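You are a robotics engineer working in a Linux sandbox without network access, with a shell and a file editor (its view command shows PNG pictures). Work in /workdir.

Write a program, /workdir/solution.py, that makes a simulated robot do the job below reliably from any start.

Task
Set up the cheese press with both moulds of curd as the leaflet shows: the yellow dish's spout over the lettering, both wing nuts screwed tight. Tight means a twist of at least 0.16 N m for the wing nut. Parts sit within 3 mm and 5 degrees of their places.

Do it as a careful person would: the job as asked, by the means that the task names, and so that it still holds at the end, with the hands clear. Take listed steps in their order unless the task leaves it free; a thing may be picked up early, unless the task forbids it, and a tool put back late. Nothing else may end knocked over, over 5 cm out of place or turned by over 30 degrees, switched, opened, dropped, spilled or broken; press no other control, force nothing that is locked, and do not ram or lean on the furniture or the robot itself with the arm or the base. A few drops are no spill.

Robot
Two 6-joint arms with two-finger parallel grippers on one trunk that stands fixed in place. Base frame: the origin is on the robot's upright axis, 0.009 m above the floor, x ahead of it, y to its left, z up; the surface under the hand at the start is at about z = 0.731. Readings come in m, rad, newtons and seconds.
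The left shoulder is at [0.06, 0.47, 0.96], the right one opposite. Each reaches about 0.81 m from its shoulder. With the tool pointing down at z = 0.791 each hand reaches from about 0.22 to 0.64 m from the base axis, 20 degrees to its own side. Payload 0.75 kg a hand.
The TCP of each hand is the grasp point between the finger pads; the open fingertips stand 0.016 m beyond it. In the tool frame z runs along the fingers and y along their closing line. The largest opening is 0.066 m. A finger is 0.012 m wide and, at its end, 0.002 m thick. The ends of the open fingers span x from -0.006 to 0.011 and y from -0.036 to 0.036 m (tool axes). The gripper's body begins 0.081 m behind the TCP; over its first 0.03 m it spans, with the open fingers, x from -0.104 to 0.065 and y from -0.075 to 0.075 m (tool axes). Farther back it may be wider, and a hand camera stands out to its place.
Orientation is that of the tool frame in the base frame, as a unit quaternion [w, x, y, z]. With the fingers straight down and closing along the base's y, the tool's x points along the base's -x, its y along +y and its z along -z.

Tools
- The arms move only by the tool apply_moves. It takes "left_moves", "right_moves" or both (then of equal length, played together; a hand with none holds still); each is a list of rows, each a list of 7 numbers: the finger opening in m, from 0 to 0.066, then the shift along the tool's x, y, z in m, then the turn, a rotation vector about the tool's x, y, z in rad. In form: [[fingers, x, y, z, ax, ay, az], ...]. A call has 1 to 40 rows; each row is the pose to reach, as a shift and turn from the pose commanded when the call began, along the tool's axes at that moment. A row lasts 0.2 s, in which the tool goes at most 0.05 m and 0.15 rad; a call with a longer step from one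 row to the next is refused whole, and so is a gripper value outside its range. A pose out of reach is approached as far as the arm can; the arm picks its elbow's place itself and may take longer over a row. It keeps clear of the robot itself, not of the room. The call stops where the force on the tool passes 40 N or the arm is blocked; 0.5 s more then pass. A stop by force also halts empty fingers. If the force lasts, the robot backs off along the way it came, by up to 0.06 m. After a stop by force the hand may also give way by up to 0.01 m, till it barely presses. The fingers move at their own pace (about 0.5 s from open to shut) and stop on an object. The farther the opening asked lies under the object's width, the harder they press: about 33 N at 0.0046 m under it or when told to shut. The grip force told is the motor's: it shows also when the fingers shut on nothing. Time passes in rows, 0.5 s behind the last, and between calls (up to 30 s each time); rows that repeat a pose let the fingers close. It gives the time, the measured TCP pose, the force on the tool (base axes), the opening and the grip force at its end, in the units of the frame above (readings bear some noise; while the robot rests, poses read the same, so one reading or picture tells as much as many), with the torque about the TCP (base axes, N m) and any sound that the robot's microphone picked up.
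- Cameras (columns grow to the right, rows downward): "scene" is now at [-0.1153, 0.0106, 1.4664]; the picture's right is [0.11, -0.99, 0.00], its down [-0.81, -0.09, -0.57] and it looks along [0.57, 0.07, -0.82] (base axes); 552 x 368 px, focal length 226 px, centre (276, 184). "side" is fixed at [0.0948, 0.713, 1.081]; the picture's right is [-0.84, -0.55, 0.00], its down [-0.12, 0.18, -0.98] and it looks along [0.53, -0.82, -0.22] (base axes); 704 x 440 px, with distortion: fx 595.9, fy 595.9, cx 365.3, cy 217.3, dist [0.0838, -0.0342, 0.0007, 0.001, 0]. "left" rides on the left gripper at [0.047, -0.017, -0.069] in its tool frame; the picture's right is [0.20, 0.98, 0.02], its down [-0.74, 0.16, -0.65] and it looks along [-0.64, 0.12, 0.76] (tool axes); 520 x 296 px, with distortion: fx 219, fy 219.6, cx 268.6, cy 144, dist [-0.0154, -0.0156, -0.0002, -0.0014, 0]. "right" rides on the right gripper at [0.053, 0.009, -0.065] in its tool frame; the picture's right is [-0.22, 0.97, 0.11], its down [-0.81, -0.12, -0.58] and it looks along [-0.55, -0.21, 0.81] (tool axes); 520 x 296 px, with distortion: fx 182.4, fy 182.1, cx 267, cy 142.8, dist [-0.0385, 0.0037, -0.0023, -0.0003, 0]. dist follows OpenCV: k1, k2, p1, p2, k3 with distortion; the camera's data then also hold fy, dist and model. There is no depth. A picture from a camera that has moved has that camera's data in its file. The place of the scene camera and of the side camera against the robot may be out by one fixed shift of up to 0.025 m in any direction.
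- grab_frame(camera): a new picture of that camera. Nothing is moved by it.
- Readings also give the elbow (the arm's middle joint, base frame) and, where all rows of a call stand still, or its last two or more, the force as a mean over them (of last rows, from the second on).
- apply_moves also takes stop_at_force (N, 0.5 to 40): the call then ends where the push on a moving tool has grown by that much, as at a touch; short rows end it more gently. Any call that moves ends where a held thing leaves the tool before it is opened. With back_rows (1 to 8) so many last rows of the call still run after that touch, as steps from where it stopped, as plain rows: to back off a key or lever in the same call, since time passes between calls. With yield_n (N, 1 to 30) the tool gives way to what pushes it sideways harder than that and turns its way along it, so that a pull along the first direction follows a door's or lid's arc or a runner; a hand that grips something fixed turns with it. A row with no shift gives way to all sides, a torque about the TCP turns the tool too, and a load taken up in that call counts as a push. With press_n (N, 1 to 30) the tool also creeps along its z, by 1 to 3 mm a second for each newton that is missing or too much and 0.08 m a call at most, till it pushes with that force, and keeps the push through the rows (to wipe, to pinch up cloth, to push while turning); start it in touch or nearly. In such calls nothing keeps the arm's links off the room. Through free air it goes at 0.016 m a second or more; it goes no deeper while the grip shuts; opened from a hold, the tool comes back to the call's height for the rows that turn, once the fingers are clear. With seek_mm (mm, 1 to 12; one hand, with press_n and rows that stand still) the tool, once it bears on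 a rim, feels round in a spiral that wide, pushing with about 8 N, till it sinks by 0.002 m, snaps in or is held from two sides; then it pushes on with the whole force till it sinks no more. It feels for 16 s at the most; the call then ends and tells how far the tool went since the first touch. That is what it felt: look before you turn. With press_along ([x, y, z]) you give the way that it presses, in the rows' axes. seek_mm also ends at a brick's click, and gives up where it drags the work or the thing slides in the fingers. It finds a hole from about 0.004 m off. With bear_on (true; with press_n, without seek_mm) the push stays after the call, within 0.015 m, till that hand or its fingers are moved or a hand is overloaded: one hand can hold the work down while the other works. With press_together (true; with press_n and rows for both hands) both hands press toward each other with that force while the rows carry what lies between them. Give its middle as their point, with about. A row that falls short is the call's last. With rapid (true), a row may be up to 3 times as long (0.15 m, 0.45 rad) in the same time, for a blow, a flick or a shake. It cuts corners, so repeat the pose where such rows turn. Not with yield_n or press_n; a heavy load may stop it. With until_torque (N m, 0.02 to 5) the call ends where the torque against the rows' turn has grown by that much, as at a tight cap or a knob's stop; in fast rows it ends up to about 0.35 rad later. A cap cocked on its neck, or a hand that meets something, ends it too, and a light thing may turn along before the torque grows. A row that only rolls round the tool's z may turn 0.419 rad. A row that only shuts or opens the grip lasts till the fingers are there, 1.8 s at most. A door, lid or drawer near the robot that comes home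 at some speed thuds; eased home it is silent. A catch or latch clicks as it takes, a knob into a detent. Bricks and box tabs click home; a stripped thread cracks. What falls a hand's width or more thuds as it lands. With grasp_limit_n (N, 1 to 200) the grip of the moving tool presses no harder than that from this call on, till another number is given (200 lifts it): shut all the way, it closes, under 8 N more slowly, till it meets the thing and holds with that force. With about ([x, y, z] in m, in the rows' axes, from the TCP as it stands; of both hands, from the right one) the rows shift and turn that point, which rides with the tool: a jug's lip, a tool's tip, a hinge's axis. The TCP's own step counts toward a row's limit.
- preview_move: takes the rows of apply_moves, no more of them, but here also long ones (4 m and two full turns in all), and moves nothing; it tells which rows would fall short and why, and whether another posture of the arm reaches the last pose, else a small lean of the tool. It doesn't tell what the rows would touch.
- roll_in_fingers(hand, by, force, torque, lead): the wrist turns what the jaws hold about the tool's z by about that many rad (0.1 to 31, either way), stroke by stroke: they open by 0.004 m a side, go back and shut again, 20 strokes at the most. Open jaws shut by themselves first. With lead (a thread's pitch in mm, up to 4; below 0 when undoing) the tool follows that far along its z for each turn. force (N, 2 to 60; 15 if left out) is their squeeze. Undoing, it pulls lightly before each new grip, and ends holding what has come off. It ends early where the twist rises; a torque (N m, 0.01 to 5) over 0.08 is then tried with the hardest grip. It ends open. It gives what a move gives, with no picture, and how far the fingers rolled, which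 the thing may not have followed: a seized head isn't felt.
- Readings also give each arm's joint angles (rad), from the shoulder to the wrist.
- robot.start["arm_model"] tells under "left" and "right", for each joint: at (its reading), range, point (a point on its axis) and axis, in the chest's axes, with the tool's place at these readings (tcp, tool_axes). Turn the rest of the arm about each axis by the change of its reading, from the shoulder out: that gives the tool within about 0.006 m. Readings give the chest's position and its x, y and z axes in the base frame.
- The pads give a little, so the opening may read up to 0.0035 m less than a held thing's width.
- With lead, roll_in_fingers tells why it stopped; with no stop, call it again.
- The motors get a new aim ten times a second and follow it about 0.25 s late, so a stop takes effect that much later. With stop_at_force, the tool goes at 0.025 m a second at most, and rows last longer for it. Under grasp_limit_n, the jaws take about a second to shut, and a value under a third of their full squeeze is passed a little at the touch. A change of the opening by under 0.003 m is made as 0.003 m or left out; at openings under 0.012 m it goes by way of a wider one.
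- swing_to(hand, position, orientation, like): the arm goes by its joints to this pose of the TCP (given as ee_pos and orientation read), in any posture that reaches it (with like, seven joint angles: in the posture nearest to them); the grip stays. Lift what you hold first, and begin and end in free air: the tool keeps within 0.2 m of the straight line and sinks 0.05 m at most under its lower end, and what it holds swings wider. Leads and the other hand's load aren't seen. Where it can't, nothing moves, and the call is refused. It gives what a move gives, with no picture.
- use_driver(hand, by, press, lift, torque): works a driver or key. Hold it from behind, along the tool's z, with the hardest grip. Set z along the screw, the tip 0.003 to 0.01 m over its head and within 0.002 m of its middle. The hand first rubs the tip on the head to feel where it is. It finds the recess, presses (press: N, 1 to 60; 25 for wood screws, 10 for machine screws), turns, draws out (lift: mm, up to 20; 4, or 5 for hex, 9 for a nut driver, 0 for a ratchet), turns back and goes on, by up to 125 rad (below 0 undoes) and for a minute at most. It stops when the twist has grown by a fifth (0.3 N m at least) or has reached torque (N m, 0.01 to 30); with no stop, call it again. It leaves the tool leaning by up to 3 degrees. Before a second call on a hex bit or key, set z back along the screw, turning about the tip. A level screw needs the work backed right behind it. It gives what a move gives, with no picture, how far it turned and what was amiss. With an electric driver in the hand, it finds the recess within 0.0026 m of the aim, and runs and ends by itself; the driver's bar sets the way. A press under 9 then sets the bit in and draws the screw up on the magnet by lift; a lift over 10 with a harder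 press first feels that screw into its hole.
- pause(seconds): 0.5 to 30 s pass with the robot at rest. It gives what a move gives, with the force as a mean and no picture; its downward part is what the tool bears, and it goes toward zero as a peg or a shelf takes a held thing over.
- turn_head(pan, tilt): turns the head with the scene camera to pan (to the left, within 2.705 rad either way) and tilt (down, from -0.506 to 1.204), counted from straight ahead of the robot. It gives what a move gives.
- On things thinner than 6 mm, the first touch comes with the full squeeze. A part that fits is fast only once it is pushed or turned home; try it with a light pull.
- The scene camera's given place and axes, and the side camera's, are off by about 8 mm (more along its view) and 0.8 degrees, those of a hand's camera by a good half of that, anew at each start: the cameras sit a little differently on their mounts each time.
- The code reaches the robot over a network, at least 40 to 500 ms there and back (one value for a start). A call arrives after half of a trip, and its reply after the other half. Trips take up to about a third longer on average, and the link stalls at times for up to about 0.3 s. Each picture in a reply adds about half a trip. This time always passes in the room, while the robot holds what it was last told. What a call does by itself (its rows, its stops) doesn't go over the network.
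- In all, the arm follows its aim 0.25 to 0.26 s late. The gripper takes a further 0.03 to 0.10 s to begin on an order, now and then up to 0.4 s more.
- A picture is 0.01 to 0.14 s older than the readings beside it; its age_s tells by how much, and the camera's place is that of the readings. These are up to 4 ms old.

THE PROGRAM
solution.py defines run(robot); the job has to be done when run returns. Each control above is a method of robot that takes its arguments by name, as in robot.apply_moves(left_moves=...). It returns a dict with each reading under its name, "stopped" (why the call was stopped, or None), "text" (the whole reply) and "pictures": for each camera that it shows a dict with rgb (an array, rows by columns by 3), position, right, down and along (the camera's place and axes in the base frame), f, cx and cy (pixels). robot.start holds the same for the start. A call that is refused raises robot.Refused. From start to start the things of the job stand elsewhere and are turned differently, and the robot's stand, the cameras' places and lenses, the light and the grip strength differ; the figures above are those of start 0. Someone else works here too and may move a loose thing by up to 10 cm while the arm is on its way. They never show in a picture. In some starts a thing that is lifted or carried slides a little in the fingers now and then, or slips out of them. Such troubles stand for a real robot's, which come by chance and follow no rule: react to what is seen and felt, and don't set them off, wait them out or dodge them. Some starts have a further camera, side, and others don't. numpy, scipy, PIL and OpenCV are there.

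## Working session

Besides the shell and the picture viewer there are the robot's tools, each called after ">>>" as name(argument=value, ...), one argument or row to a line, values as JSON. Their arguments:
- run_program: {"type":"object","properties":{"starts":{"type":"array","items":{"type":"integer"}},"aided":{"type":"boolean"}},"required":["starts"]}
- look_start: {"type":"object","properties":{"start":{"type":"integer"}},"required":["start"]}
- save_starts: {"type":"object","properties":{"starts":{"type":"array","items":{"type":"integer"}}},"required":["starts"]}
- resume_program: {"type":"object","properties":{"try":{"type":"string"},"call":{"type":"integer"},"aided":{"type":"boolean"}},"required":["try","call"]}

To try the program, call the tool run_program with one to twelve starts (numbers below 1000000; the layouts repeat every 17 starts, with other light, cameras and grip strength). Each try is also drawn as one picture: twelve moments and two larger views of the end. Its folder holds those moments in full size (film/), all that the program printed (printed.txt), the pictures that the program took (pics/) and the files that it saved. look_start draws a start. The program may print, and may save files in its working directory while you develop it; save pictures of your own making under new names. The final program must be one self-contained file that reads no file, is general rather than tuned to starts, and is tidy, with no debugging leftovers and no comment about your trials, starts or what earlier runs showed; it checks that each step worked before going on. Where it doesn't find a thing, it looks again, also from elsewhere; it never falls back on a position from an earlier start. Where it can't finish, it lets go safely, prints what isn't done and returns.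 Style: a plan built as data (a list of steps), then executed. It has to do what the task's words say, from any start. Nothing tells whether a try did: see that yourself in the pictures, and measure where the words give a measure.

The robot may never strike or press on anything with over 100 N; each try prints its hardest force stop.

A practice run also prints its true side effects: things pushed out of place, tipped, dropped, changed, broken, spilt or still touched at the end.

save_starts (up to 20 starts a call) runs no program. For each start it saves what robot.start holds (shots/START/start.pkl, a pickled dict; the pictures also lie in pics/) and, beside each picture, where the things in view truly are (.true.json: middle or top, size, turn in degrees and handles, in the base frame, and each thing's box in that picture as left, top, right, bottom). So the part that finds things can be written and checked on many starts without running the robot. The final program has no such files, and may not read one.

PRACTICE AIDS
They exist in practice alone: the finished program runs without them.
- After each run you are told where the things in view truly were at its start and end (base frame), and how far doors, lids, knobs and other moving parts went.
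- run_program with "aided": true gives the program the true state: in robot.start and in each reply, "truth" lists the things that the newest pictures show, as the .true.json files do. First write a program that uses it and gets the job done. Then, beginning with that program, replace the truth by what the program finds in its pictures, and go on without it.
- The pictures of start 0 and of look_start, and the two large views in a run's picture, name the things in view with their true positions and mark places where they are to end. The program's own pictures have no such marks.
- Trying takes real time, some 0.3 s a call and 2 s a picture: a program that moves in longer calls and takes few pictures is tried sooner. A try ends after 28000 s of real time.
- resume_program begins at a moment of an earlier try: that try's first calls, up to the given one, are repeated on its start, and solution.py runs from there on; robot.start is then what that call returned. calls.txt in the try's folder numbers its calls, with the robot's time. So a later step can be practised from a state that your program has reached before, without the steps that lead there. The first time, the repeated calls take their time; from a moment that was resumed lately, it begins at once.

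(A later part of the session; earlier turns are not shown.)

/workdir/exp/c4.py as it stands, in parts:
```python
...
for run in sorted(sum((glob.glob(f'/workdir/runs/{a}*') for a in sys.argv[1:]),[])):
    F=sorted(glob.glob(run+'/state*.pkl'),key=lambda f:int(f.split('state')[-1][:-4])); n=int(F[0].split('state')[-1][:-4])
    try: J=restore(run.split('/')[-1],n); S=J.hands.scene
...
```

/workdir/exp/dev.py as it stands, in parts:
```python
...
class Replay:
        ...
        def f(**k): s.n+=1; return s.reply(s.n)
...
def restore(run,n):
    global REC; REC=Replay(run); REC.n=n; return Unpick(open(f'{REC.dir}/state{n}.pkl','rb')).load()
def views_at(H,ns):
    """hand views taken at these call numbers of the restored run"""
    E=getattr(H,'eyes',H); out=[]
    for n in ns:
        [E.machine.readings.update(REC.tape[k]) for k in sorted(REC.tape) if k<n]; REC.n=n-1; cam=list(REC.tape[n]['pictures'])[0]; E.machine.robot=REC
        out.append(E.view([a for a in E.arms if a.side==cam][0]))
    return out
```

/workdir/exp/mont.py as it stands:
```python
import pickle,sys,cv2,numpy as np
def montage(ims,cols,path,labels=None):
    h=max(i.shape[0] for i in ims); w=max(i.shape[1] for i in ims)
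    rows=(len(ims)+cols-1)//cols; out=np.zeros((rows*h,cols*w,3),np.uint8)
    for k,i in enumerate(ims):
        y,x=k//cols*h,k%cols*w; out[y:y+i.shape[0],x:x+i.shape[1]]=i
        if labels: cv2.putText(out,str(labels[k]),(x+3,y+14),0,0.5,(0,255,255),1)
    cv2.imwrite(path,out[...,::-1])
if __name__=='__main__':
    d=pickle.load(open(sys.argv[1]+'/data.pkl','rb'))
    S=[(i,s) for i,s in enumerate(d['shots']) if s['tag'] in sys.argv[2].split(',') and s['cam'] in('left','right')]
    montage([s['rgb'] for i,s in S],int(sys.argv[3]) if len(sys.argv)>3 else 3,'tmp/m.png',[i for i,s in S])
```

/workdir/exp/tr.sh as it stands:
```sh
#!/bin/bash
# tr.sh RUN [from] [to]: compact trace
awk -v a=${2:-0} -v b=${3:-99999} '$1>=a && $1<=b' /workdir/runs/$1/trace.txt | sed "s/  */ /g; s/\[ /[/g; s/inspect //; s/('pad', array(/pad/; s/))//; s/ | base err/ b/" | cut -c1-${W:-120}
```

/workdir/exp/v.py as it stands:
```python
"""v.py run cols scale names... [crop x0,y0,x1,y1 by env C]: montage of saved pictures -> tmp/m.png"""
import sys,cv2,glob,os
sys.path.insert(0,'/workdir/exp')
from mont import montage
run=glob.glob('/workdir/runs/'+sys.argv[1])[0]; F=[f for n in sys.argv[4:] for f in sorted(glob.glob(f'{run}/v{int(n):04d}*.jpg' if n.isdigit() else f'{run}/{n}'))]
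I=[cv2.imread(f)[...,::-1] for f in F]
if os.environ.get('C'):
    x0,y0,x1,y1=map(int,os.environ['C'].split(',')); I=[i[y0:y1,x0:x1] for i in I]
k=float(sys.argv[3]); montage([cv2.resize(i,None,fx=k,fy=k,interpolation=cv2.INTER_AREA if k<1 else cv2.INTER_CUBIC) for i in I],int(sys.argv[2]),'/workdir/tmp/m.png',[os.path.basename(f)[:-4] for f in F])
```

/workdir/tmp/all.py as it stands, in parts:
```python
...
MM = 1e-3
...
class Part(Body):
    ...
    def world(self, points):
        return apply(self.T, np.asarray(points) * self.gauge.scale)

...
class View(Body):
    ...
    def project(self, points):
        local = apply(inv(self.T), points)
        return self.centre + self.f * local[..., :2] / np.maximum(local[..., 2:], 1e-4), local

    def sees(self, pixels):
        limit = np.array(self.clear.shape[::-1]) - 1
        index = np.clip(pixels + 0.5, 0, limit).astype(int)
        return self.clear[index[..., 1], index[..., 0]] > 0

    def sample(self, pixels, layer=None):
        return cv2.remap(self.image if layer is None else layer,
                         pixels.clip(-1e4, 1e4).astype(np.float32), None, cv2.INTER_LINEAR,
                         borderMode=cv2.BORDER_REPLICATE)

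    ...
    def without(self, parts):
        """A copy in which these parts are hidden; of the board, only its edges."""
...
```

```bash
cd /workdir && W=170 exp/tr.sh 050_start127 0 200 | head -70;  W=170 exp/tr.sh 050_start136 320 400
```

```text
0 #### find the press and its parts clock 0.0 cpu 0 real 0
62 lettering 0.59
62 #### put the dish on the base, spout over the lettering clock 71.0 cpu 53 real 311
63 == transfer dish right pad [-29.9 40.4 14.9] lean 45 cant -0 cost 13.2 [540. -360. 762.2]
67 locate dish 0.81 err [-5.7 2.1 1.3] tilt 0.2/0 w 16.1 
69 locate dish 0.81 err [-5.7 1.8 1.3] tilt 0.3/0 w 16.1 
74 locate dish 0.79 err [-5.7 2.2 2. ] tilt 2.6/2 w 3.6 pad[-31.1, 40.1, 13.4]
77 locate dish 0.84 err [-1.3 3. 2.3] tilt 2.5/1 w 3.6 pad[-31.5, 39.9, 12.3]
80 == transfer dish right pad [-29.9 -40.4 14.9] lean 7 cant -1 cost 2.2 
82 locate dish 0.81 err [-1.6 4.5 -0.1] tilt 1.4/6 w 15.1 
84 locate dish 0.82 err [-1.6 4.4 -0.7] tilt 1.5/6 w 15.1 
88 locate dish 0.84 err [-2.9 4.4 -1.5] tilt 3.5/2 w 3.6 pad[-31.6, -41.3, 13.1]
91 locate dish 0.84 err [-2.8 1. 6.4] tilt 6.5/2 w 3.6 pad[-29. , -40.1, 4.8]
96 dish 0.79 [0.1 -0.3 49.4] -0.9 err [-4.5 1.1 5. ] tilt 2.8/6 b [-2.9 0.6 2.1]
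99 dish 0.78 [-0.1 -1.4 42.9] 0.2 err [-4.1 0.9 5.1] tilt 0.5/3 b [-2.7 0.7 2.2]
102 dish 0.8 [0.1 1. 38.8] 0.3 err [-3.6 1.1 3.6] tilt 1.6/4 b [-2.5 1. 1.9]
105 dish 0.79 [-1.1 1.6 50.9] 0.2 err [-4.3 1. 4.6] tilt 1.2/3 b [-3. 0.8 1.8]
108 dish 0.8 [-0.7 -1.2 43.4] -0.2 err [-4.7 0.8 4.5] tilt 0.2/2 b [-2.6 1. 2. ]
111 dish 0.81 [-0.2 2.1 38.8] -0.5 err [-3.3 1.8 3.2] tilt 1.8/4 b [-2.3 1.2 1.6]
114 dish 0.79 [0.4 0.9 46.8] -0.0 err [-4.3 2. 3.6] tilt 1.1/2 b [-3.3 1. 1.7]
117 dish 0.8 [0.3 -0.3 43.2] 0.1 err [-4.2 1.9 3.9] tilt 0.2/2 b [-2.9 1. 1.6]
120 dish 0.79 [-0.4 3.4 38.3] 0.1 err [-3.6 2. 1.7] tilt 3.0/4 b [-2.5 1.6 1.1]
123 dish 0.79 [-0.3 3.8 47.8] 0.3 err [-3.2 1.9 2.9] tilt 1.3/2 b [-2.9 1.4 1.3]
126 dish 0.78 [-0.1 1.2 44.4] -0.1 err [-4. 1.6 2.3] tilt 1.2/1 b [-3.1 1.6 1. ]
129 dish 0.79 [-0.1 3.1 37.9] -0.6 err [-2.7 1.9 2. ] tilt 2.1/3 b [-2.5 1.5 1.5]
132 dish 0.78 [-0.4 4.4 49.4] -0.2 err [-3.5 1.8 3. ] tilt 0.5/1 b [-3.3 1.2 1.4]
135 dish 0.79 [-0.3 0.7 44.8] 0.2 err [-3.7 1.8 2. ] tilt 0.5/2 b [-3.5 1.4 1.2]
138 dish 0.81 [-0.7 1.7 38.6] -0.5 err [-3.9 1.7 2. ] tilt 2.9/3 b [-3.1 1.6 1. ]
141 dish 0.79 [-0.6 0.8 45.2] 0.1 err [-3.3 2.5 2.3] tilt 0.8/1 b [-3.2 1.7 1.2]
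145 dish 0.8 [-0.3 0.4 43.6] -0.2 err [-3.6 2. 1.7] tilt 0.3/1 b [-3.2 1.5 1. ]
148 dish 0.8 [0.1 2.9 39. ] -0.6 err [-3.7 1.9 2.6] tilt 2.5/3 b [-3.2 1.5 1.1]
149 SETBACK Setback('the dish does not go in') ['fit:2121', 'insert:2092']
155 locate dish 0.89 err [-1.8 3.1 5.5] tilt 7.5/5 w 3.6 pad[-29.1, -39.9, 6.6]
158 #### put the dish on the base, spout over the lettering clock 272.7 cpu 68 real 573
160 == transfer dish right pad [29.9 -40.4 14.9] lean 7 cant 1 cost 2.2 
162 locate dish 0.79 err [0. 3.5 1.6] tilt 1.6/6 w 17.5 
166 locate dish 0.77 err [-1.2 1.7 -0.3] tilt 2.1/6 w 17.5 
172 locate dish 0.88 err [-1.4 2.7 2.1] tilt 3.3/3 w 3.6 pad[27.6, -40.8, 10. ]
174 locate dish 0.86 err [-2.8 2.1 2.6] tilt 10.0/10 w 3.6 pad[27.6, -40.7, 12.3]
179 dish 0.82 [2.8 -1.7 46.9] 0.3 err [-3.2 1.7 1.9] tilt 0.4/1 b [-3.7 2.1 1.9]
182 dish 0.81 [-0.1 -0.2 42.9] 0.3 err [-3.5 1.5 1.8] tilt 0.3/0 b [-3.5 2.1 1.8]
185 dish 0.8 [1. 0.7 34.5] -0.1 err [-2.6 1.5 1.7] tilt 0.2/0 b [-3.6 2. 2. ]
189 dish 0.8 [0.7 1. 35. ] -0.1 err [-2.4 1.4 1.5] tilt 0.4/0 b [-3.4 2. 1.5]
189 #### stand the left mould in the dish clock 325.1 cpu 73 real 639
190 == transfer mould right pad [0. 0. 52.8] lean 15 cant -0 cost 0.4 
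194 locate mould 0.72 err [-2.2 1.1 1.1] tilt 0.1/0 w 66.0 
196 locate mould 0.76 err [-1.8 1.6 2.4] tilt 0.2/0 w 66.0 
200 locate mould 0.79 err [-1.7 2.3 1.6] tilt 0.6/0 w 57.1 pad[0.2, 0.3, 52.9]
322 follower 0.6 [44. -4.9 98.7] 11.3 err [-8.2 -5.4 0.8] tilt 2.5/3 b [-7.2 -6.9 -0.6]
325 follower 0.58 [42.4 -0.8 90.6] 11.2 err [-7.9 -6.4 -0.3] tilt 0.5/2 b [-7.2 -6.4 -0.9]
329 follower 0.64 [40.5 0.4 91.6] 11.4 err [-8.1 -4.7 1.3] tilt 2.6/0 b [-7.1 -6.7 -0.3]
329 #### lower the beam over the studs clock 636.1 cpu 107 real 923
330 == transfer beam right pad [0. 0. 12.6] lean 22 cant -21 cost 13.1 
335 locate beam 0.8 err [-7.8 -6.7 -1. ] tilt 0.0/0 w 43.7 
340 locate beam 0.81 err [-7.9 -6. -1. ] tilt 0.1/0 w 43.7 
346 locate beam 0.76 err [-8. -7.3 -0. ] tilt 8.2/8 w 31.5 pad[1.9, 0.3, 15.8]
349 locate beam 0.76 err [-7.1 -6.5 0.3] tilt 0.2/0 w 31.5 pad[3.3, 0.4, 15.9]
355 beam 0.79 [0.3 0.2 186.7] -0.1 err [-6.8 -6.8 -0.8] tilt 0.2/0 b [-7.3 -6.7 -1.7]
356 locate beam 0.76 err [-7.2 -8.3 0.1] tilt 0.6/0 w 31.5 pad[4.4, 0.1, 15. ]
356 beam 0.79 [0.3 0.3 186.7] -0.2 err [-6.8 -7. -0.8] tilt 0.1/0 b [-7.4 -6.8 -1.6]
359 beam 0.78 [-1.7 0. 178.8] 0.2 err [-7.3 -6.3 -0.4] tilt 0.3/1 b [-7.6 -7.1 -1.5]
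360 locate beam 0.74 err [-7.7 -7.7 0.6] tilt 0.7/1 w 31.5 pad[4.5, 0.1, 14.9]
360 beam 0.78 [-1.7 0. 178.8] 0.2 err [-7.3 -6.5 -0.3] tilt 0.3/1 b [-7.6 -7.1 -1.5]
363 beam 0.79 [-0.9 0.9 163.6] 0.3 err [-7.6 -6.1 -0.6] tilt 1.1/2 b [-7.7 -6.9 -1.2]
364 locate beam 0.75 err [-8. -7.6 0.3] tilt 0.7/2 w 31.1 pad[4.4, 0.1, 15.1]
364 beam 0.79 [-0.8 0.9 163.6] 0.4 err [-7.6 -6.2 -0.7] tilt 1.1/2 b [-7.7 -6.9 -1.2]
367 beam 0.72 [-1. 1.2 140.1] -0.1 err [-7. -6.7 -0.3] tilt 0.4/1 b [-7.2 -6.8 -1.1]
368 locate beam 0.69 err [-7.4 -8.3 0.6] tilt 0.4/1 w 31.1 pad[4.6, 0.1, 15.2]
368 beam 0.73 [-0.8 1.2 140. ] -0.1 err [-7. -6.9 -0.3] tilt 0.5/1 b [-7.2 -6.8 -1.1]
372 beam 0.75 [-0.6 0.5 142.8] -0.4 err [-8.7 -7.8 4. ] tilt 6.4/0 b [-7.4 -7.8 0.5]
372 beam 0.75 [-0.5 0.5 142.8] -0.3 err [-8.8 -8.1 4. ] tilt 6.2/0 b [-7.5 -7.9 0.6]
373 locate beam 0.71 err [-9. -9.3 4.9] tilt 6.8/0 w 45.1 
373 SETBACK Setback('the beam does not sit right') ['fit:2121', 'insert:2096', 'check_seat:2106']
373 #### lower the beam over the studs clock 730.1 cpu 137 real 1056
377 == transfer beam right pad [0. 0. 8.7] lean 16 cant 7 cost 0.3 
380 locate beam 0.69 err [-6.8 -4.7 2.7] tilt 6.8/0 w 45.1 
383 locate beam 0.72 err [-6.4 -5. 2.1] tilt 6.7/0 w 45.1 
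389 locate beam 0.81 err [-7.2 -6.2 0.7] tilt 2.7/1 w 30.8 pad[2.5, 0.1, 11.3]
392 locate beam 0.8 err [-7.3 -5.9 0.4] tilt 0.5/1 w 30.8 pad[2.5, 0. , 11.6]
398 beam 0.85 [3.2 0.8 188.9] -0.1 err [-7.4 -6.6 0.4] tilt 0.8/1 b [-7.2 -6.3 -1.5]
```

```bash
cd /workdir && python exp/v.py 050_start127 2 0.8 82 84 162 166; ls tmp/m.png
```

```text
tmp/m.png
```

View /workdir/tmp/m.png

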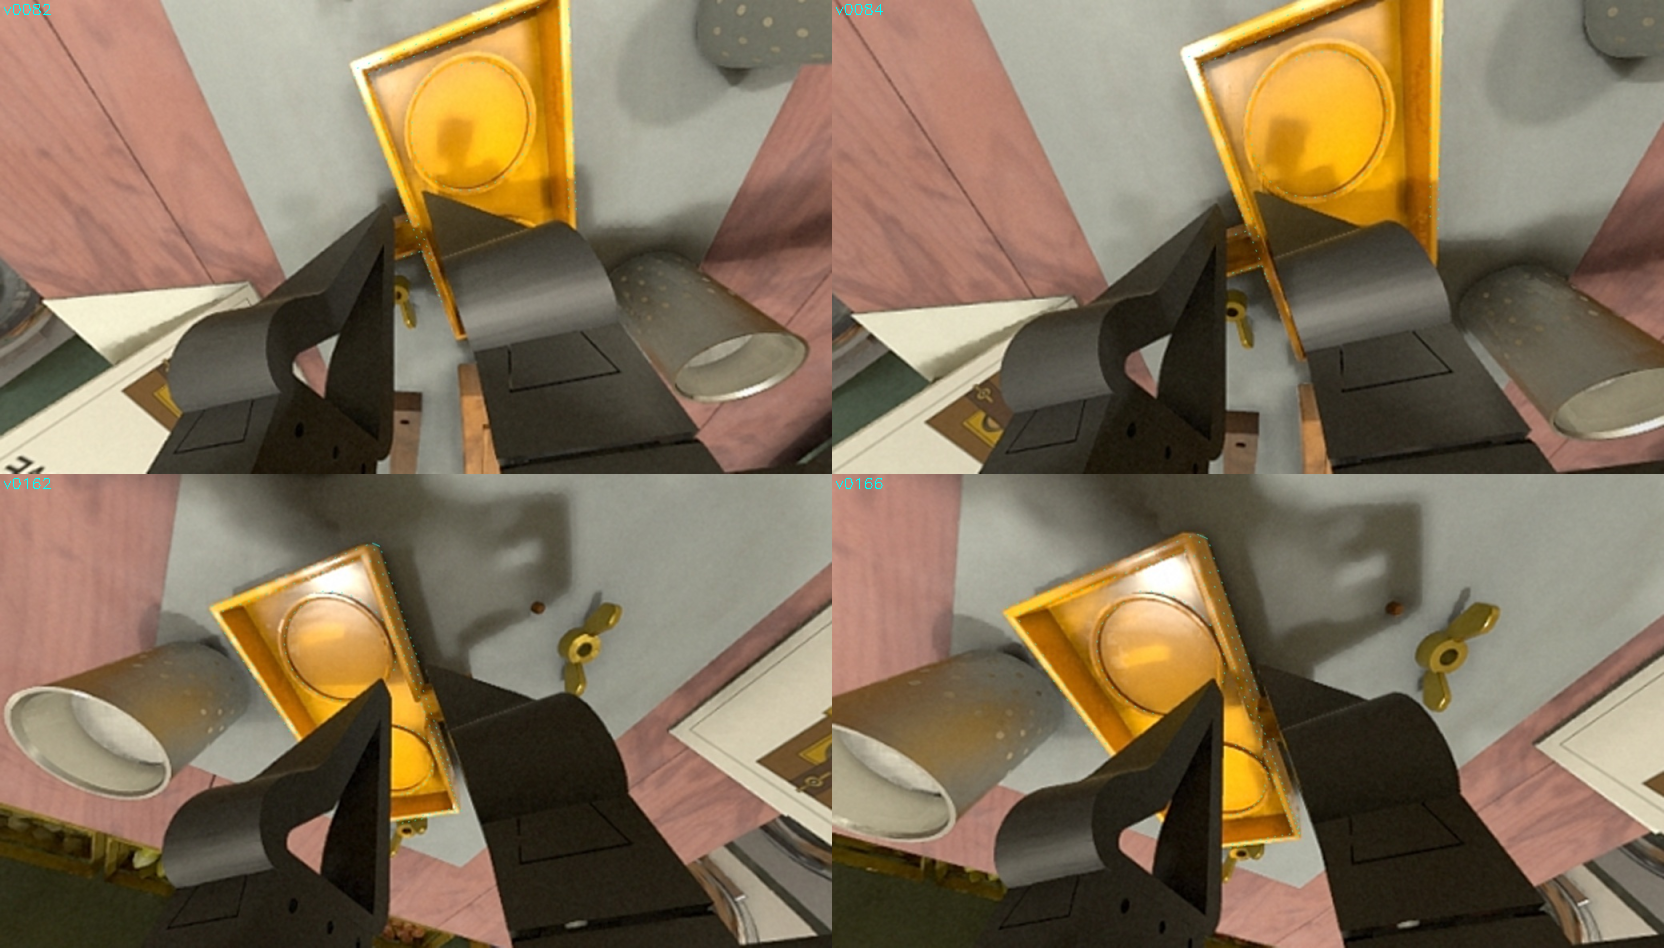

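```bash
cd /workdir; cat src/30_scene.py | sed -n 100,326p; cat exp/dev.py
```

```text
# How each kind may rest: turn about its x, height of its origin, and the headings to try.
RESTS = {
    "dish": [(0, 0, range(0, 360, 6))],
    "beam": [(0, 0, range(0, 180, 2))],
    "mould": [(0, 0, [0]), (20, 2, range(0, 360, 45))],
    "follower": [(0, 0, [0]), (21, 2, range(0, 360, 45))],
    "nut": [(0, 0, range(0, 180, 12))],
}
TOPPLED = {
    "dish": [(-8, 6, range(0, 360, 6)), (8, 6, range(0, 360, 6))],
    "beam": [(90, 16, range(0, 180, 2))],
    "mould": [(90, 29, range(0, 360, 10))],
    "follower": [(109, 28, range(0, 360, 12))],
    "nut": [(95, 10, range(0, 360, 15)), (120, 13, range(0, 360, 15))],
}
PLATFORM = (0.21, 0.845)    # front edge and top of the robot's own platform
KINDS = ["dish", "beam", "mould", "mould", "follower", "follower", "nut", "nut"]
KEYED = {"dish": 2 * np.pi, "beam": np.pi}    # the turn after which these kinds fit again
CONVINCING = {"dish": 0.55, "beam": 0.62, "mould": 0.42, "follower": 0.45, "nut": 0.35}
CLEAR = 0.72    # a likeness that needs no second opinion
FLAT = np.array([0.02, 0.02, 0.2 * MM, 0.002, 0.002, 0.3])
LOOSE = np.array([0.02, 0.02, 0.008, 0.2, 0.2, 0.3])
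RESTING = np.array([0.008, 0.008, MM, 0.005, 0.005, 0.1])
SNUG = np.array([0.5 * MM, 0.5 * MM, 0.2 * MM, 0.002, 0.002, 0.006])
ON_STUD = np.array([0.004, 0.004, 1.5 * MM, 0.01, 0.01, 0.3])
GRIPPED = spread(2.5 * MM, 0.08)
WAVERING = spread(1.5 * MM, 0.3 * DEG)


def around(point, reach):
    return np.c_[point[:2] - reach, point[:2] + reach]


def level(height):
    return lambda grid: np.full(grid.shape[:-1], height)


def find_press(overview):
    """The board and the base that a picture from the head most likely shows."""
    found = []
    headings = np.arange(-120, -59, 2) * DEG
    boards = [Part("board", pose(rz(angle)), Gauge(0.965)) for angle in headings]
    for board in Sweep([overview], [(0.15, 1), (-0.9, 0.9)], level(0.75), 6 * MM).best(boards, 6):
        board.gauge = gauge = Gauge(0.965)
        slack = np.array([0.03, 0.03, 0.01, 0.01, 0.01, 0.1])
        adjust([overview], [board], [anchor(board, slack), gauge_tie(gauge)], MEDIUM)
        board.T = pose(righted(board.T), board.at)
        area = around(board.at, np.array([0.2, 0.4]))
        sweep = Sweep([overview], area, level(board.at[2]), 4 * MM)
        for base in sweep.best([Part("base", pose(rz(angle)), gauge) for angle in headings], 2):
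            adjust([overview], [base], [anchor(base, FLAT)], MEDIUM)
            base.T = pose(righted(base.T), [*base.at[:2], board.at[2]])
            found.append((likeness([overview], [board], [base]) * likeness([overview], [base]),
                          board, base))
    return max(found, key=lambda entry: entry[0])[1:]


class Scene:
    """What is known of the things on the table."""

    def __init__(self, board, base):
        self.board, self.base, self.gauge = board, base, board.gauge
        self.parts = [base]
        self.seated = {("base", 0): base}
        self.leaflet = None
        self.last_seen = {}    # for the kinds of which a part has gone missing

    @property
    def table(self):
        return self.board.spot(0, 0, -BOARD[2])[2]

    @property
    def things(self):
        return [self.board, self.leaflet, *self.parts]

    def area(self):
        return around(self.board.at - (0.02, 0, 0), np.array([0.28, 0.58]))

    def loose(self, kind=None):
        return [part for part in self.parts
                if part not in self.seated.values() and kind in (None, part.kind)]

    def missing(self):
        return list((Counter(KINDS) - Counter(part.kind for part in self.parts)).elements())

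    def lose(self, part):
        self.parts.remove(part)
        self.seated = {place: other for place, other in self.seated.items() if other is not part}
        self.last_seen[part.kind] = part.at

    def move_press(self, T):
        change = T @ inv(self.base.T)
        for part in self.seated.values():
            part.T = change @ part.T

    def fit_press(self, views, blurs, free=(), ties=()):
        """Fit the press as a whole, with any free parts at it; tell how alike it looks."""
        base = self.base
        stack = {part: base.local(part.at)[2] * self.gauge.scale
                 for part in self.seated.values() if part not in (base, *free)}
        standing = pose(righted(base.T), [*base.at[:2], self.board.at[2]])
        ties = [*ties, anchor(base, RESTING, standing), *(anchor(part, GRIPPED) for part in free),
                *(bond(part, base, SNUG) for part in stack)]
        adjust(views, [base, *stack, *free], ties, blurs, self.parts)
        for part, height in stack.items():
            relative = inv(base.T) @ part.T
            part.T = base.T @ pose(righted(relative), [*relative[:2, 3], height])
        return likeness(views, [base, *stack], self.parts)

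    def lettering(self, views):
        """How much paler the base's near face is in the middle, where a lettered plate would be."""
        total = weight = 0.0
        for view, side in product(views, (-1, 1)):
            patches = [[self.base.spot(side * x, -64.4, z) for x in xs for z in (11, 15, 20)]
                       for xs in (range(5, 55, 2), range(80, 105))]
            pixels, _ = view.project(patches)
            if view.sees(pixels).all() and self.base.local(view.at)[1] < -0.09:
                middle, end = view.sample(pixels)[..., 2].mean(1) + 6
                size = norm(pixels[0, 2] - pixels[0, 0]) ** 2
                total, weight = total + size * np.log(middle / end), weight + size
        return total / weight if weight else np.nan

    def align(self, views):
        """Find one arm's errors roughly, trying several guesses at those of its wrist."""
        linkage, found = views[0].stance.linkage, []
        for guess in np.r_[np.zeros((1, 3)), CUBE]:
            board, base = things = [thing.posed(thing.T) for thing in (self.board, self.base)]
            linkage.errors = np.pad(guess, (3, linkage.size - 6)) * linkage.SPREAD
            for view in views:
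                view.T = view.expected()
            ties = [anchor(board, np.array([3 * MM, 3 * MM, 3 * MM, 1e-4, 1e-4, 0.005])),
                    bond(base, board, FLAT / 5), linkage_tie(linkage),
                    *(view.tie for view in views)]
            adjust(views, things, ties, (16, 12, *COARSE), [base])
            found.append((sum(likeness([view], things, [base]) for view in views), linkage.errors))
        _, linkage.errors = max(found, key=lambda entry: entry[0])
        for view in views:
            view.T = view.expected()

    def lay_flat(self, part):
        """Level a part that is seen to stand on the board or the table; tell whether it does."""
        foot = part.world(part.shape.foot)[:, 2]
        for floor in (self.board.at[2], self.table):
            if part is self.base or np.abs(foot - floor).max() < 3.5 * MM:
                part.T = pose(righted(part.T), [*part.at[:2], floor])
                return True
        return False

    def calibrate(self, overview, views, blurs):
        """Fit both arms and the known parts to all pictures at once."""
        things = [self.board, *self.parts]
        ties = [anchor(overview, spread(0.012, 0.015)), gauge_tie(self.gauge),
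                anchor(self.board, np.array([0.1, 0.1, 0.03, 1e-4, 1e-4, 0.3])),
                *map(linkage_tie, {view.stance.linkage for view in views}),
                *(view.tie for view in views)]
        ties += [bond(part, self.board, FLAT if self.lay_flat(part) else LOOSE)
                 for part in self.parts]
        adjust([overview, *views], things, ties, blurs, self.parts)

    def floor(self, grid):
        """Height of the board or table under points, eased over the board's edge."""
        local = self.board.local(np.insert(grid[..., :2], 2, self.board.at[2], axis=-1))
        beyond = (np.abs(local[..., :2]) - np.array(BOARD[:2]) * MM).max(-1)
        return self.board.at[2] - BOARD[2] * MM * np.clip(beyond / 0.04 + 0.5, 0, 1)

    def find_leaflet(self, views):
        sheets = [Part("leaflet", self.board.T @ pose(rx(60 * DEG), (x, 0.24, 0.12)), Gauge(1))
                  for x in np.arange(-0.15, 0.16, 0.05)]
        for sheet in sheets:
            adjust(views, [sheet], [anchor(sheet, FLAT * 3)], COARSE)
        self.leaflet = max(sheets, key=lambda sheet: likeness(views, [sheet]))

    def search(self, kind, views, area, rests=RESTS):
        """The likeliest further part of a kind that lies free on the table, if any."""
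        known = self.parts
        sweep = Sweep([view.without(self.things) for view in views], area, self.floor, 2.5 * MM)
        poses = [Part(kind, pose(rz(angle * DEG) @ rx(turn * DEG), UP * height * MM), self.gauge)
                 for turn, height, headings in rests[kind] for angle in headings]

        def fitted(part):
            near = [view for view in views if len(view.outline(part)[0]) > 8]
            adjust(near, [part], [anchor(part, LOOSE)], FINE if kind == "nut" else MEDIUM, known)
            return likeness(near, [part], known) * self.may_rest(part), part

        def best(parts):
            return max(map(fitted, parts), key=lambda entry: entry[0])

        guesses = sorted(sweep.best(poses, 10), key=lambda part: not self.may_rest(part))[:6]
        if kind == "dish":
            guesses += [dish.posed(dish.T @ pose(rz(np.pi))) for dish in guesses[:2]]
        _, part = best(guesses)
        jolts = np.r_[np.zeros((1, 3)), np.eye(3), -np.eye(3)] * 0.1 * min(part.shape.radius, 0.07)
        score, part = best(part.posed(shifted(part.T, jolt)) for jolt in jolts)
        self.lay_flat(part)
        return part if score > CONVINCING[kind] else None

    def gaps(self, balls, skip=None, reach=0.03):
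        """How far each ball stays from the things on the table, up to reach."""
        gaps = np.full(len(balls), reach)
        for thing in [self.leaflet, *self.parts]:
            near = norm(balls[:, :3] - thing.at) - balls[:, 3] < thing.shape.radius + reach
            if thing is not skip and near.any():
                apart = thing.distance(balls[near, :3]) - balls[near, 3]
                gaps[near] = np.minimum(gaps[near], apart)
        return gaps

    def over_floor(self, points):
        """How far each point stays from the table and the board."""
        return np.minimum(points[:, 2] - self.table, self.board.distance(points))

    def heights(self, balls):
        """How far each ball stays from the table, the board and the robot's platform."""
        platform = np.maximum(balls[:, 0] - PLATFORM[0], balls[:, 2] - PLATFORM[1])
        return np.minimum(self.over_floor(balls[:, :3]), platform) - balls[:, 3]

    def room(self, points, reach=0.03):
        """How far each point stays from all that a part may rest on, up to reach."""
        return np.minimum(self.gaps(np.insert(points, 3, 0, axis=1), reach=reach),
                          self.over_floor(points))

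    def may_rest(self, part):
        """Whether a part at this pose would touch something without being inside it."""
        points = part.world(part.shape.points)
        twins = [other for other in self.parts if other.kind == part.kind]
        return (self.room(points).min() < 0.01
                and self.room(0.7 * points + 0.3 * part.middle).min() > -3 * MM
                and all(norm(part.middle - twin.middle) > 0.02 for twin in twins))
"""offline helpers: load src into this namespace"""
import glob,pickle,time,sys,os
sys.path.insert(0,'/workdir/exp')
from mont import montage
exec(compile(''.join(open(f).read() for f in sorted(glob.glob('/workdir/src/*.py'))),'/workdir/tmp/all.py','exec'))
open('/workdir/tmp/all.py','w').write(''.join(open(f).read() for f in sorted(glob.glob('/workdir/src/*.py'))))
np.set_printoptions(precision=2,suppress=True,linewidth=170,legacy='1.25')
NAMES={'whey dish':'dish','filled curd mould':'mould','wooden follower':'follower','press beam':'beam','wing nut':'nut','cheese press base':'base','press parts board':'board'}
MID=dict(dish=(0,-14.75,12),mould=(0,0,35),follower=(0,0,25),beam=(0,0,10),nut=(0,0,12),base=(0,0,87),board=(0,0,-2))
def draw(view,parts,z=1,gam=0.8,mask=True):
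    im=(255*(view.image/255)**gam).astype(np.uint8)
    if mask: im[view.clear==0]=im[view.clear==0]*0.7+(0,0,70)
    im=cv2.resize(im,None,fx=z,fy=z,interpolation=cv2.INTER_CUBIC)
    for p in parts:
        L,uv,t,w=view.outline(p,parts)
        for u,tt in zip(uv,t):
            a=((u+.5)*z-.5)*16; cv2.line(im,tuple((a-tt*10).astype(int).tolist()),tuple((a+tt*10).astype(int).tolist()),(0,255,255),1,cv2.LINE_AA,4)
    return im
def stance_of(r,h,link):
    w,x,y,z=r[h+'_orientation']
    return Stance(link,np.delete(r[h+'_joint angles'],2)*link.signs,pose(Rotation.from_quat([x,y,z,w]).as_matrix(),r[h+'_ee_pos']),r[h+'_grip_width'])
def truth_parts(T):
    """T: list of truth dicts (may repeat) -> Parts"""
    out=[];seen=[]
    b=[t for t in T if t['name']=='press parts board']; g=Gauge(b[0]['size'][0]/.9 if b else .96)
    for t in T:
        if t['name'] not in NAMES: continue
        k=NAMES[t['name']]; c=np.array(t['centre'])
        if any(k==a and norm(c-d)<.01 for a,d in seen): continue
        seen.append((k,c)); R=rz(t['yaw']*DEG); p=Part(k,pose(R,c-R@np.array(MID[k])*MM*g.scale),g); p.t=t; out.append(p)
    return out
exec(open('/workdir/exp/harness.py').read().split('def draw')[0])
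np.set_printoptions(precision=2)
class Replay:
    class Refused(Exception): pass
    def __init__(s,run):
        s.dir=glob.glob('/workdir/runs/'+run)[0]; f=open(s.dir+'/tape.pkl','rb'); s.tape={}
        while True:
            try: n,r=pickle.load(f); s.tape[n]=r
            except EOFError: break
        s.n=s.n0=min(s.tape); s.start=s.tape[s.n]
        files=sorted((f for f in glob.glob(s.dir+'/pics/*.png') if not os.path.basename(f).startswith('000_')),key=lambda f:int(os.path.basename(f).split('_')[0]))
        shots=[n for n in sorted(s.tape) if n>s.n0 and s.tape[n]['pictures']]; s.files=dict(zip(shots,files[-len(shots):]))
    def reply(s,n):
        r=s.tape[n]
        return dict(r,pictures={c:dict(p,rgb=cv2.imread(s.files[n])[...,::-1]) for c,p in r['pictures'].items()}) if n in s.files else r
    def __getattr__(s,name):
        if name.startswith("__"): raise AttributeError(name)
        def f(**k): s.n+=1; return s.reply(s.n)
        return f
def restore(run,n):
    global REC; REC=Replay(run); REC.n=n; return Unpick(open(f'{REC.dir}/state{n}.pkl','rb')).load()
def views_at(H,ns):
    """hand views taken at these call numbers of the restored run"""
    E=getattr(H,'eyes',H); out=[]
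    for n in ns:
        [E.machine.readings.update(REC.tape[k]) for k in sorted(REC.tape) if k<n]; REC.n=n-1; cam=list(REC.tape[n]['pictures'])[0]; E.machine.robot=REC
        out.append(E.view([a for a in E.arms if a.side==cam][0]))
    return out
```

```bash
cd /workdir/exp && sed -n 1,150p ../src/50_eyes.py; sed -n 1,110p ../src/20_vision.py; grep -n "BOARD" ../src/10_shapes.py
```

```text
# -------------------------------------------------------------------- looking

# Poses of the right hand about its shoulder, mirrored for the left one:
# distance, bearing, height, and the tool's lean, roll and lean aside.
PARK = (0.32, -25, 1.03, 0, 0, 0)
SURVEY = [(0.42, -5, 0.99, 0, 5, 0), (0.55, 3, 0.98, 10, 70, 0), (0.60, 24, 1.0, 25, 145, 0),
          (0.50, 42, 1.0, 10, 60, -20), (0.34, 25, 0.99, 15, -25, 0), (0.53, 45, 1.0, 0, -45, 0),
          (0.62, 43, 1.0, 30, -135, 0), (0.48, -3, 1.0, 0, -155, 0), (0.48, 15, 0.99, 0, -80, 20)]


def station(arm, distance, bearing, height, lean, roll, aside):
    mirror = -SIDES[arm.side] * DEG
    point = arm.linkage.shoulder * [1, 1, 0] + rz(mirror * bearing) @ (distance, 0, height)
    return arm.joints(arm.linkage.reaching(point, lean * DEG, mirror * roll, mirror * aside))


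def put_back(poses):
    for body, T in poses.items():
        body.T = T


class Eyes:
    """Takes pictures and keeps the scene up to date."""

    def __init__(self, machine, arms):
        self.machine, self.arms = machine, arms
        self.scene = self.head = None    # head is the survey's picture from the head
        self.blanks = {}    # per arm a view with nothing hidden but its own fingers

    def hide_arms(self, view, own=None, arms=None):
        for arm in arms or self.arms:
            stance = arm.stance()
            for slab in finger_slabs(stance.width):
                view.hide_hull(apply(stance.T, slab))
            if arm is not own:
                view.hide_balls(stance.balls())
        return view

    def overview(self):
        view = View(self.machine.picture("scene"))
        if self.head is not None:
            view.T = self.head.T
        return self.hide_arms(view)

    def view(self, arm):
        view = HandView(self.machine.picture(arm.side), arm.stance())
        view.T = view.expected()
        return self.hide_arms(view, arm)

    def tour(self, arm):
        views = []
        for stop in SURVEY:
            arm.swing(station(arm, *stop))
            self.machine.call("pause", seconds=0.5)
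            views.append(HandView(self.machine.picture(arm.side), arm.stance()))
        arm.swing(station(arm, *PARK))
        arm.linkage.mount = camera_mount(views)
        for view in views:
            view.T = view.expected()
            for slab in finger_slabs(view.stance.width):
                view.hide_hull(apply(view.stance.T, slab))
        self.blanks[arm] = views[0]
        return views

    def survey(self, pan):
        """Find the press and its parts, and calibrate the cameras and arms against them."""
        for arm in self.arms:
            arm.linkage.errors = np.zeros(Linkage.size)
            arm.follow(arm.q + np.linspace(0, 1, 5)[1:, None] * [0, -0.22, 0.1, 0, 0.1, 0])
        for arm in self.arms:
            arm.swing(station(arm, *PARK))
        self.machine.call("turn_head", pan=pan, tilt=0.82)
        overview = self.overview()
        scene = Scene(*find_press(overview))
        views = []
        for arm in self.arms:
            views += self.tour(arm)
            scene.align(views[-len(SURVEY):])
        scene.calibrate(overview, views, COARSE)
        scene.board.T = slid([overview, *views], scene.board, scene.parts)
        scene.calibrate(overview, views, MEDIUM)
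        if likeness(views, [scene.base]) < 0.4:
            raise Setback("cannot find the base of the press")
        scene.find_leaflet([overview])
        for kind in KINDS:
            scene.parts += filter(None, [scene.search(kind, [overview, *views], scene.area())])
        scene.calibrate(overview, views, FINE)
        self.scene, self.head = scene, overview
        return [overview, *views]

    def locate(self, arms, part, slack, guesses=()):
        """Fit one part to the hands' pictures, if need be from other poses; tell the likeness.

        Of the beam a hand sees too little, so the head helps.
        """
        long = part.kind == "beam"
        views = [self.view(arm) for arm in arms] + ([self.overview()] if long else [])
        others = [other for other in self.scene.parts if other is not part]
        jolts = [shifted(part.T, rz(angle * DEG)[:, 0] * 5 * MM) for angle in range(0, 360, 60)]

        def starts():
            yield from (part.T, *guesses, *jolts)
            if long:
                yield slid(views, part, others)

        best = -1
        for T in starts():
            for blurs in (MEDIUM, COARSE) if long or best < CLEAR else ():
                guess = part.posed(T)
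                adjust(views, [guess], [anchor(guess, slack)], blurs, others)
                score = likeness(views, [guess], others)
                if score > best + 0.03:
                    best, part.T = score, guess.T
        return best

    def inspect(self, arms, part):
        """Fit a part and the press to the hands' pictures, as the first hand places them."""
        scene, views = self.scene, [self.view(arm) for arm in arms]
        ties = [anchor(view, WAVERING) for view in views[1:]]
        before = {body: body.T for body in [*views, *scene.parts]}
        best, fitted = 0.3, None
        for blurs in (MEDIUM, (16, 12, *COARSE)):
            score = scene.fit_press(views, blurs, [part], ties) if best < 0.6 else 0
            if score > best + 0.03:
                best, fitted = score, {body: body.T for body in before}
            put_back(before)
        if fitted is None:
            raise Setback("the press is no longer where it was")
        put_back(fitted)
        if arms[0].load is part:
            arms[0].hold = inv(arms[0].T) @ part.T
        return likeness(views, [part], scene.parts)

    def doubt(self, arm, helper, part, guide):
        """A function that tells how ill the helper's camera places a part against its guide."""
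        prior = np.diag(spread(3 * MM, 0.01) ** -2)
        lever = (part.shape.foot ** 2).sum(1).mean()
        weights = np.r_[1, 1, 0.7, 0, 0, lever * (part.kind in KEYED)]

        def information(view):
            own, other = (view.information(thing, self.scene.parts, part.at) + prior
                          for thing in (part, guide))
            return own @ np.linalg.solve(own + other, other)

        def cost(camera):
            view = self.hide_arms(self.blanks[helper].moved(camera), arms=[arm])
            return 2 * np.log(weights @ np.diag(inv(known + information(view))))

        known = information(self.view(arm))
        return cost
# -------------------------------------------------------------------- vision

SHADE = 0.88    # share of a pure change of brightness that is put down to shadow
COARSE = (10, 7, 5, 3.5, 2.5, 1.5, 1)
MEDIUM = (4, 2.8, 2, 1.4, 1, 0.7)
FINE = (2, 1.4, 1, 0.7, 0.6)
CUBE = np.array(list(product((-1, 1), repeat=3)))
DRUM = np.array([rz(angle * DEG) @ (1, 0, z) for angle in range(0, 360, 30) for z in (-1, 1)])


def camera_pose(picture):
    axes = np.array([picture["right"], picture["down"], picture["along"]]).T
    return pose(Rotation.from_matrix(axes).as_matrix(), picture["position"])


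def edge_field(image):
    """Per pixel the doubled direction of the colour edge; its length nears 1 on a clear edge."""
    image = cv2.GaussianBlur(image, (0, 0), 0.7)
    mean = cv2.blur(image, (5, 5)) + 6
    level = norm(mean)
    dx, dy = (cv2.Scharr(image, -1, *order) / 32 for order in ((1, 0), (0, 1)))
    lx, ly = (dx * mean).sum(2) / level, (dy * mean).sum(2) / level
    xx, yy = (dx * dx).sum(2) - SHADE * lx * lx, (dy * dy).sum(2) - SHADE * ly * ly
    xy = (dx * dy).sum(2) - SHADE * lx * ly
    return np.dstack([xx - yy, 2 * xy]) / (xx + yy + (1.0 + 0.007 * level) ** 2)[..., None]


def doubled(tangents):
    """What edge_field gives for edges with these unit tangents."""
    x, y = tangents[..., 0], tangents[..., 1]
    return np.stack([y * y - x * x, -2 * x * y], -1)


class View(Body):
    """An undistorted picture with its camera's pose."""

    def __init__(self, picture):
        super().__init__(camera_pose(picture))
        self.f = picture["f"]
        self.centre = np.array([picture["cx"], picture["cy"]]) - 0.5
        self.image = np.asarray(picture["rgb"], np.float32)
        self.clear = np.zeros(self.image.shape[:2], np.uint8)
        self.clear[2:-2, 2:-2] = 1
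        if picture.get("dist") is not None:
            ideal = np.array([[self.f, 0, self.centre[0]], [0, self.f, self.centre[1]], [0, 0, 1]])
            real = ideal.copy()
            real[1, 1] = picture.get("fy", self.f)
            maps = cv2.initUndistortRectifyMap(real, np.array(picture["dist"], float), None, ideal,
                                               self.clear.shape[::-1], cv2.CV_32FC1)
            self.image = cv2.remap(self.image, *maps, cv2.INTER_CUBIC,
                                   borderMode=cv2.BORDER_REPLICATE).clip(0, 255)
            self.clear &= cv2.remap(self.clear, *maps, cv2.INTER_NEAREST)
            self.clear[np.gradient(maps[0], axis=1) < 0.45] = 0

    @cached_property
    def field(self):
        return edge_field(self.image)

    def project(self, points):
        local = apply(inv(self.T), points)
        return self.centre + self.f * local[..., :2] / np.maximum(local[..., 2:], 1e-4), local

    def sees(self, pixels):
        limit = np.array(self.clear.shape[::-1]) - 1
        index = np.clip(pixels + 0.5, 0, limit).astype(int)
        return self.clear[index[..., 1], index[..., 0]] > 0

    def sample(self, pixels, layer=None):
        return cv2.remap(self.image if layer is None else layer,
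                         pixels.clip(-1e4, 1e4).astype(np.float32), None, cv2.INTER_LINEAR,
                         borderMode=cv2.BORDER_REPLICATE)

    def hide_hull(self, points):
        pixels, local = self.project(points)
        if local[:, 2].min() > 0.003:
            hull = cv2.convexHull(pixels.round().astype(np.int32))
            cv2.fillConvexPoly(self.clear, hull, 0)
            cv2.polylines(self.clear, [hull], True, 0, 5)

    def hide_balls(self, balls):
        for pixel, local, radius in zip(*self.project(balls[:, :3]), balls[:, 3]):
            if local[2] > 0.05 and np.abs(pixel).max() < 900:
                size = self.f * radius / local[2] + 2
                cv2.circle(self.clear, tuple(pixel.round().astype(int).tolist()), int(size), 0, -1)

    def moved(self, T):
        view = copy(self)
        view.T, view.clear = T, self.clear.copy()
        return view

    def without(self, parts):
        """A copy in which these parts are hidden; of the board, only its edges."""
        view = self.moved(self.T)
        for part in parts:
            if part.kind == "board":
                rim = part.world(part.shape.points - 4 * MM * UP)
                view.hide_balls(np.insert(rim, 3, 6 * MM, axis=1))
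                continue
            for centre, half, _, round_ in part.shape.solids:
                view.hide_hull(part.world(centre + half * (DRUM if round_ else CUBE)))
        return view

    def unexplained(self, parts, printed):
        """A copy whose edge field lacks the outlines of parts, and all of a printed one."""
        view = copy(self)
        view.field = self.field * self.without([printed]).clear[..., None]
        for part in parts:
            half = 0.6 * part.shape.spacing * MM * self.f / norm(part.at - self.at)
            _, pixels, tangents, _ = self.outline(part, parts)
            dashes = np.stack([pixels - half * tangents, pixels + half * tangents], 1)
132:BOARD = (450, 149.6, 12)
189:    "board": Shape(10).block(-np.array(BOARD), (*BOARD[:2], 0)).frame(*BOARD[:2], 0),
```

```bash
cd /workdir/exp && cat > peg.py <<'E'
from dev import *
ims=[]
for run in sorted(glob.glob('/workdir/runs/050*')):
    name=run.split('/')[-1]; ns=sorted(int(f.split('state')[-1][:-4]) for f in glob.glob(run+'/state*.pkl'))
    J=restore(name,ns[0]); S=J.eyes.scene
    shots=[n for n in sorted(REC.files) if n<=ns[0] and list(REC.tape[n]['pictures'])[0]!='scene']
    V=views_at(J,shots)
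    xs,ys=np.meshgrid(np.arange(-460,460,1.6),np.arange(160,-160,-1.6)); P=S.board.world(np.dstack([xs,ys,0*xs+2])*MM)
    L=[]
    for v in V:
        v=v.without(S.parts); px,loc=v.project(P); im=v.sample(px); im[~v.sees(px)]=np.nan; L.append(im/np.nanmedian(im)*130)
    im=np.nan_to_num(np.nanmedian(L,0)).clip(0,255).astype(np.uint8)
    cv2.putText(im,name[-3:],(3,14),0,.5,(0,255,255)); ims.append(im)
cv2.imwrite('/workdir/tmp/m.png',np.vstack([np.hstack(ims[i:i+3]) for i in range(0,12,3)])[...,::-1])
E
python peg.py 2>&1 | grep -v -i warn | tail -5
```

```text
Traceback (most recent call last):
  File "/workdir/exp/peg.py", line 6, in <module>
    shots=[n for n in sorted(REC.files) if n<=ns[0] and list(REC.tape[n]['pictures'])[0]!='scene']
                             ^^^
NameError: name 'REC' is not defined. Did you mean: 'Rec'?
```

View /workdir/tmp/m.png

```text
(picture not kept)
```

```bash
cd /workdir/exp && sed -i 's/S=J.eyes.scene/S=J.eyes.scene; import dev; REC=dev.REC/' peg.py && python peg.py 2>&1 | grep -v -i warn | tail -5
```

```text
  im=np.nan_to_num(np.nanmedian(L,0)).clip(0,255).astype(np.uint8)
```

View /workdir/tmp/m.png

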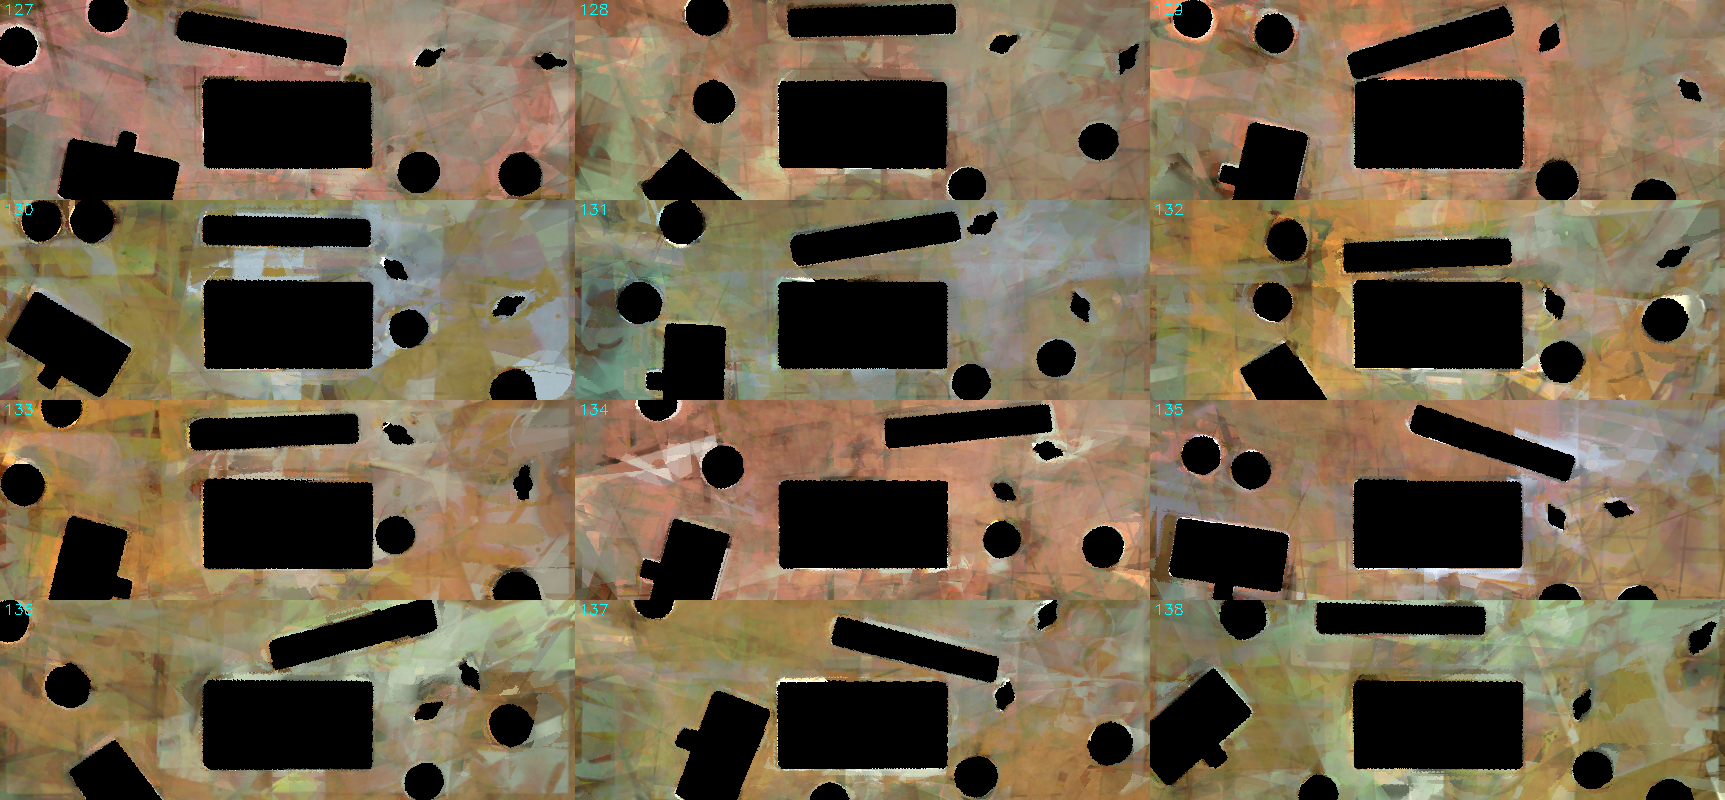

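```bash
cd /workdir/exp && sed -i 's/E.machine.robot=REC$/E.machine.robot=REC; E.machine.pictures={}/' dev.py && python peg.py 2>&1 | grep -v -i warn | tail -5
```

```text
  im=np.nan_to_num(np.nanmedian(L,0)).clip(0,255).astype(np.uint8)
```

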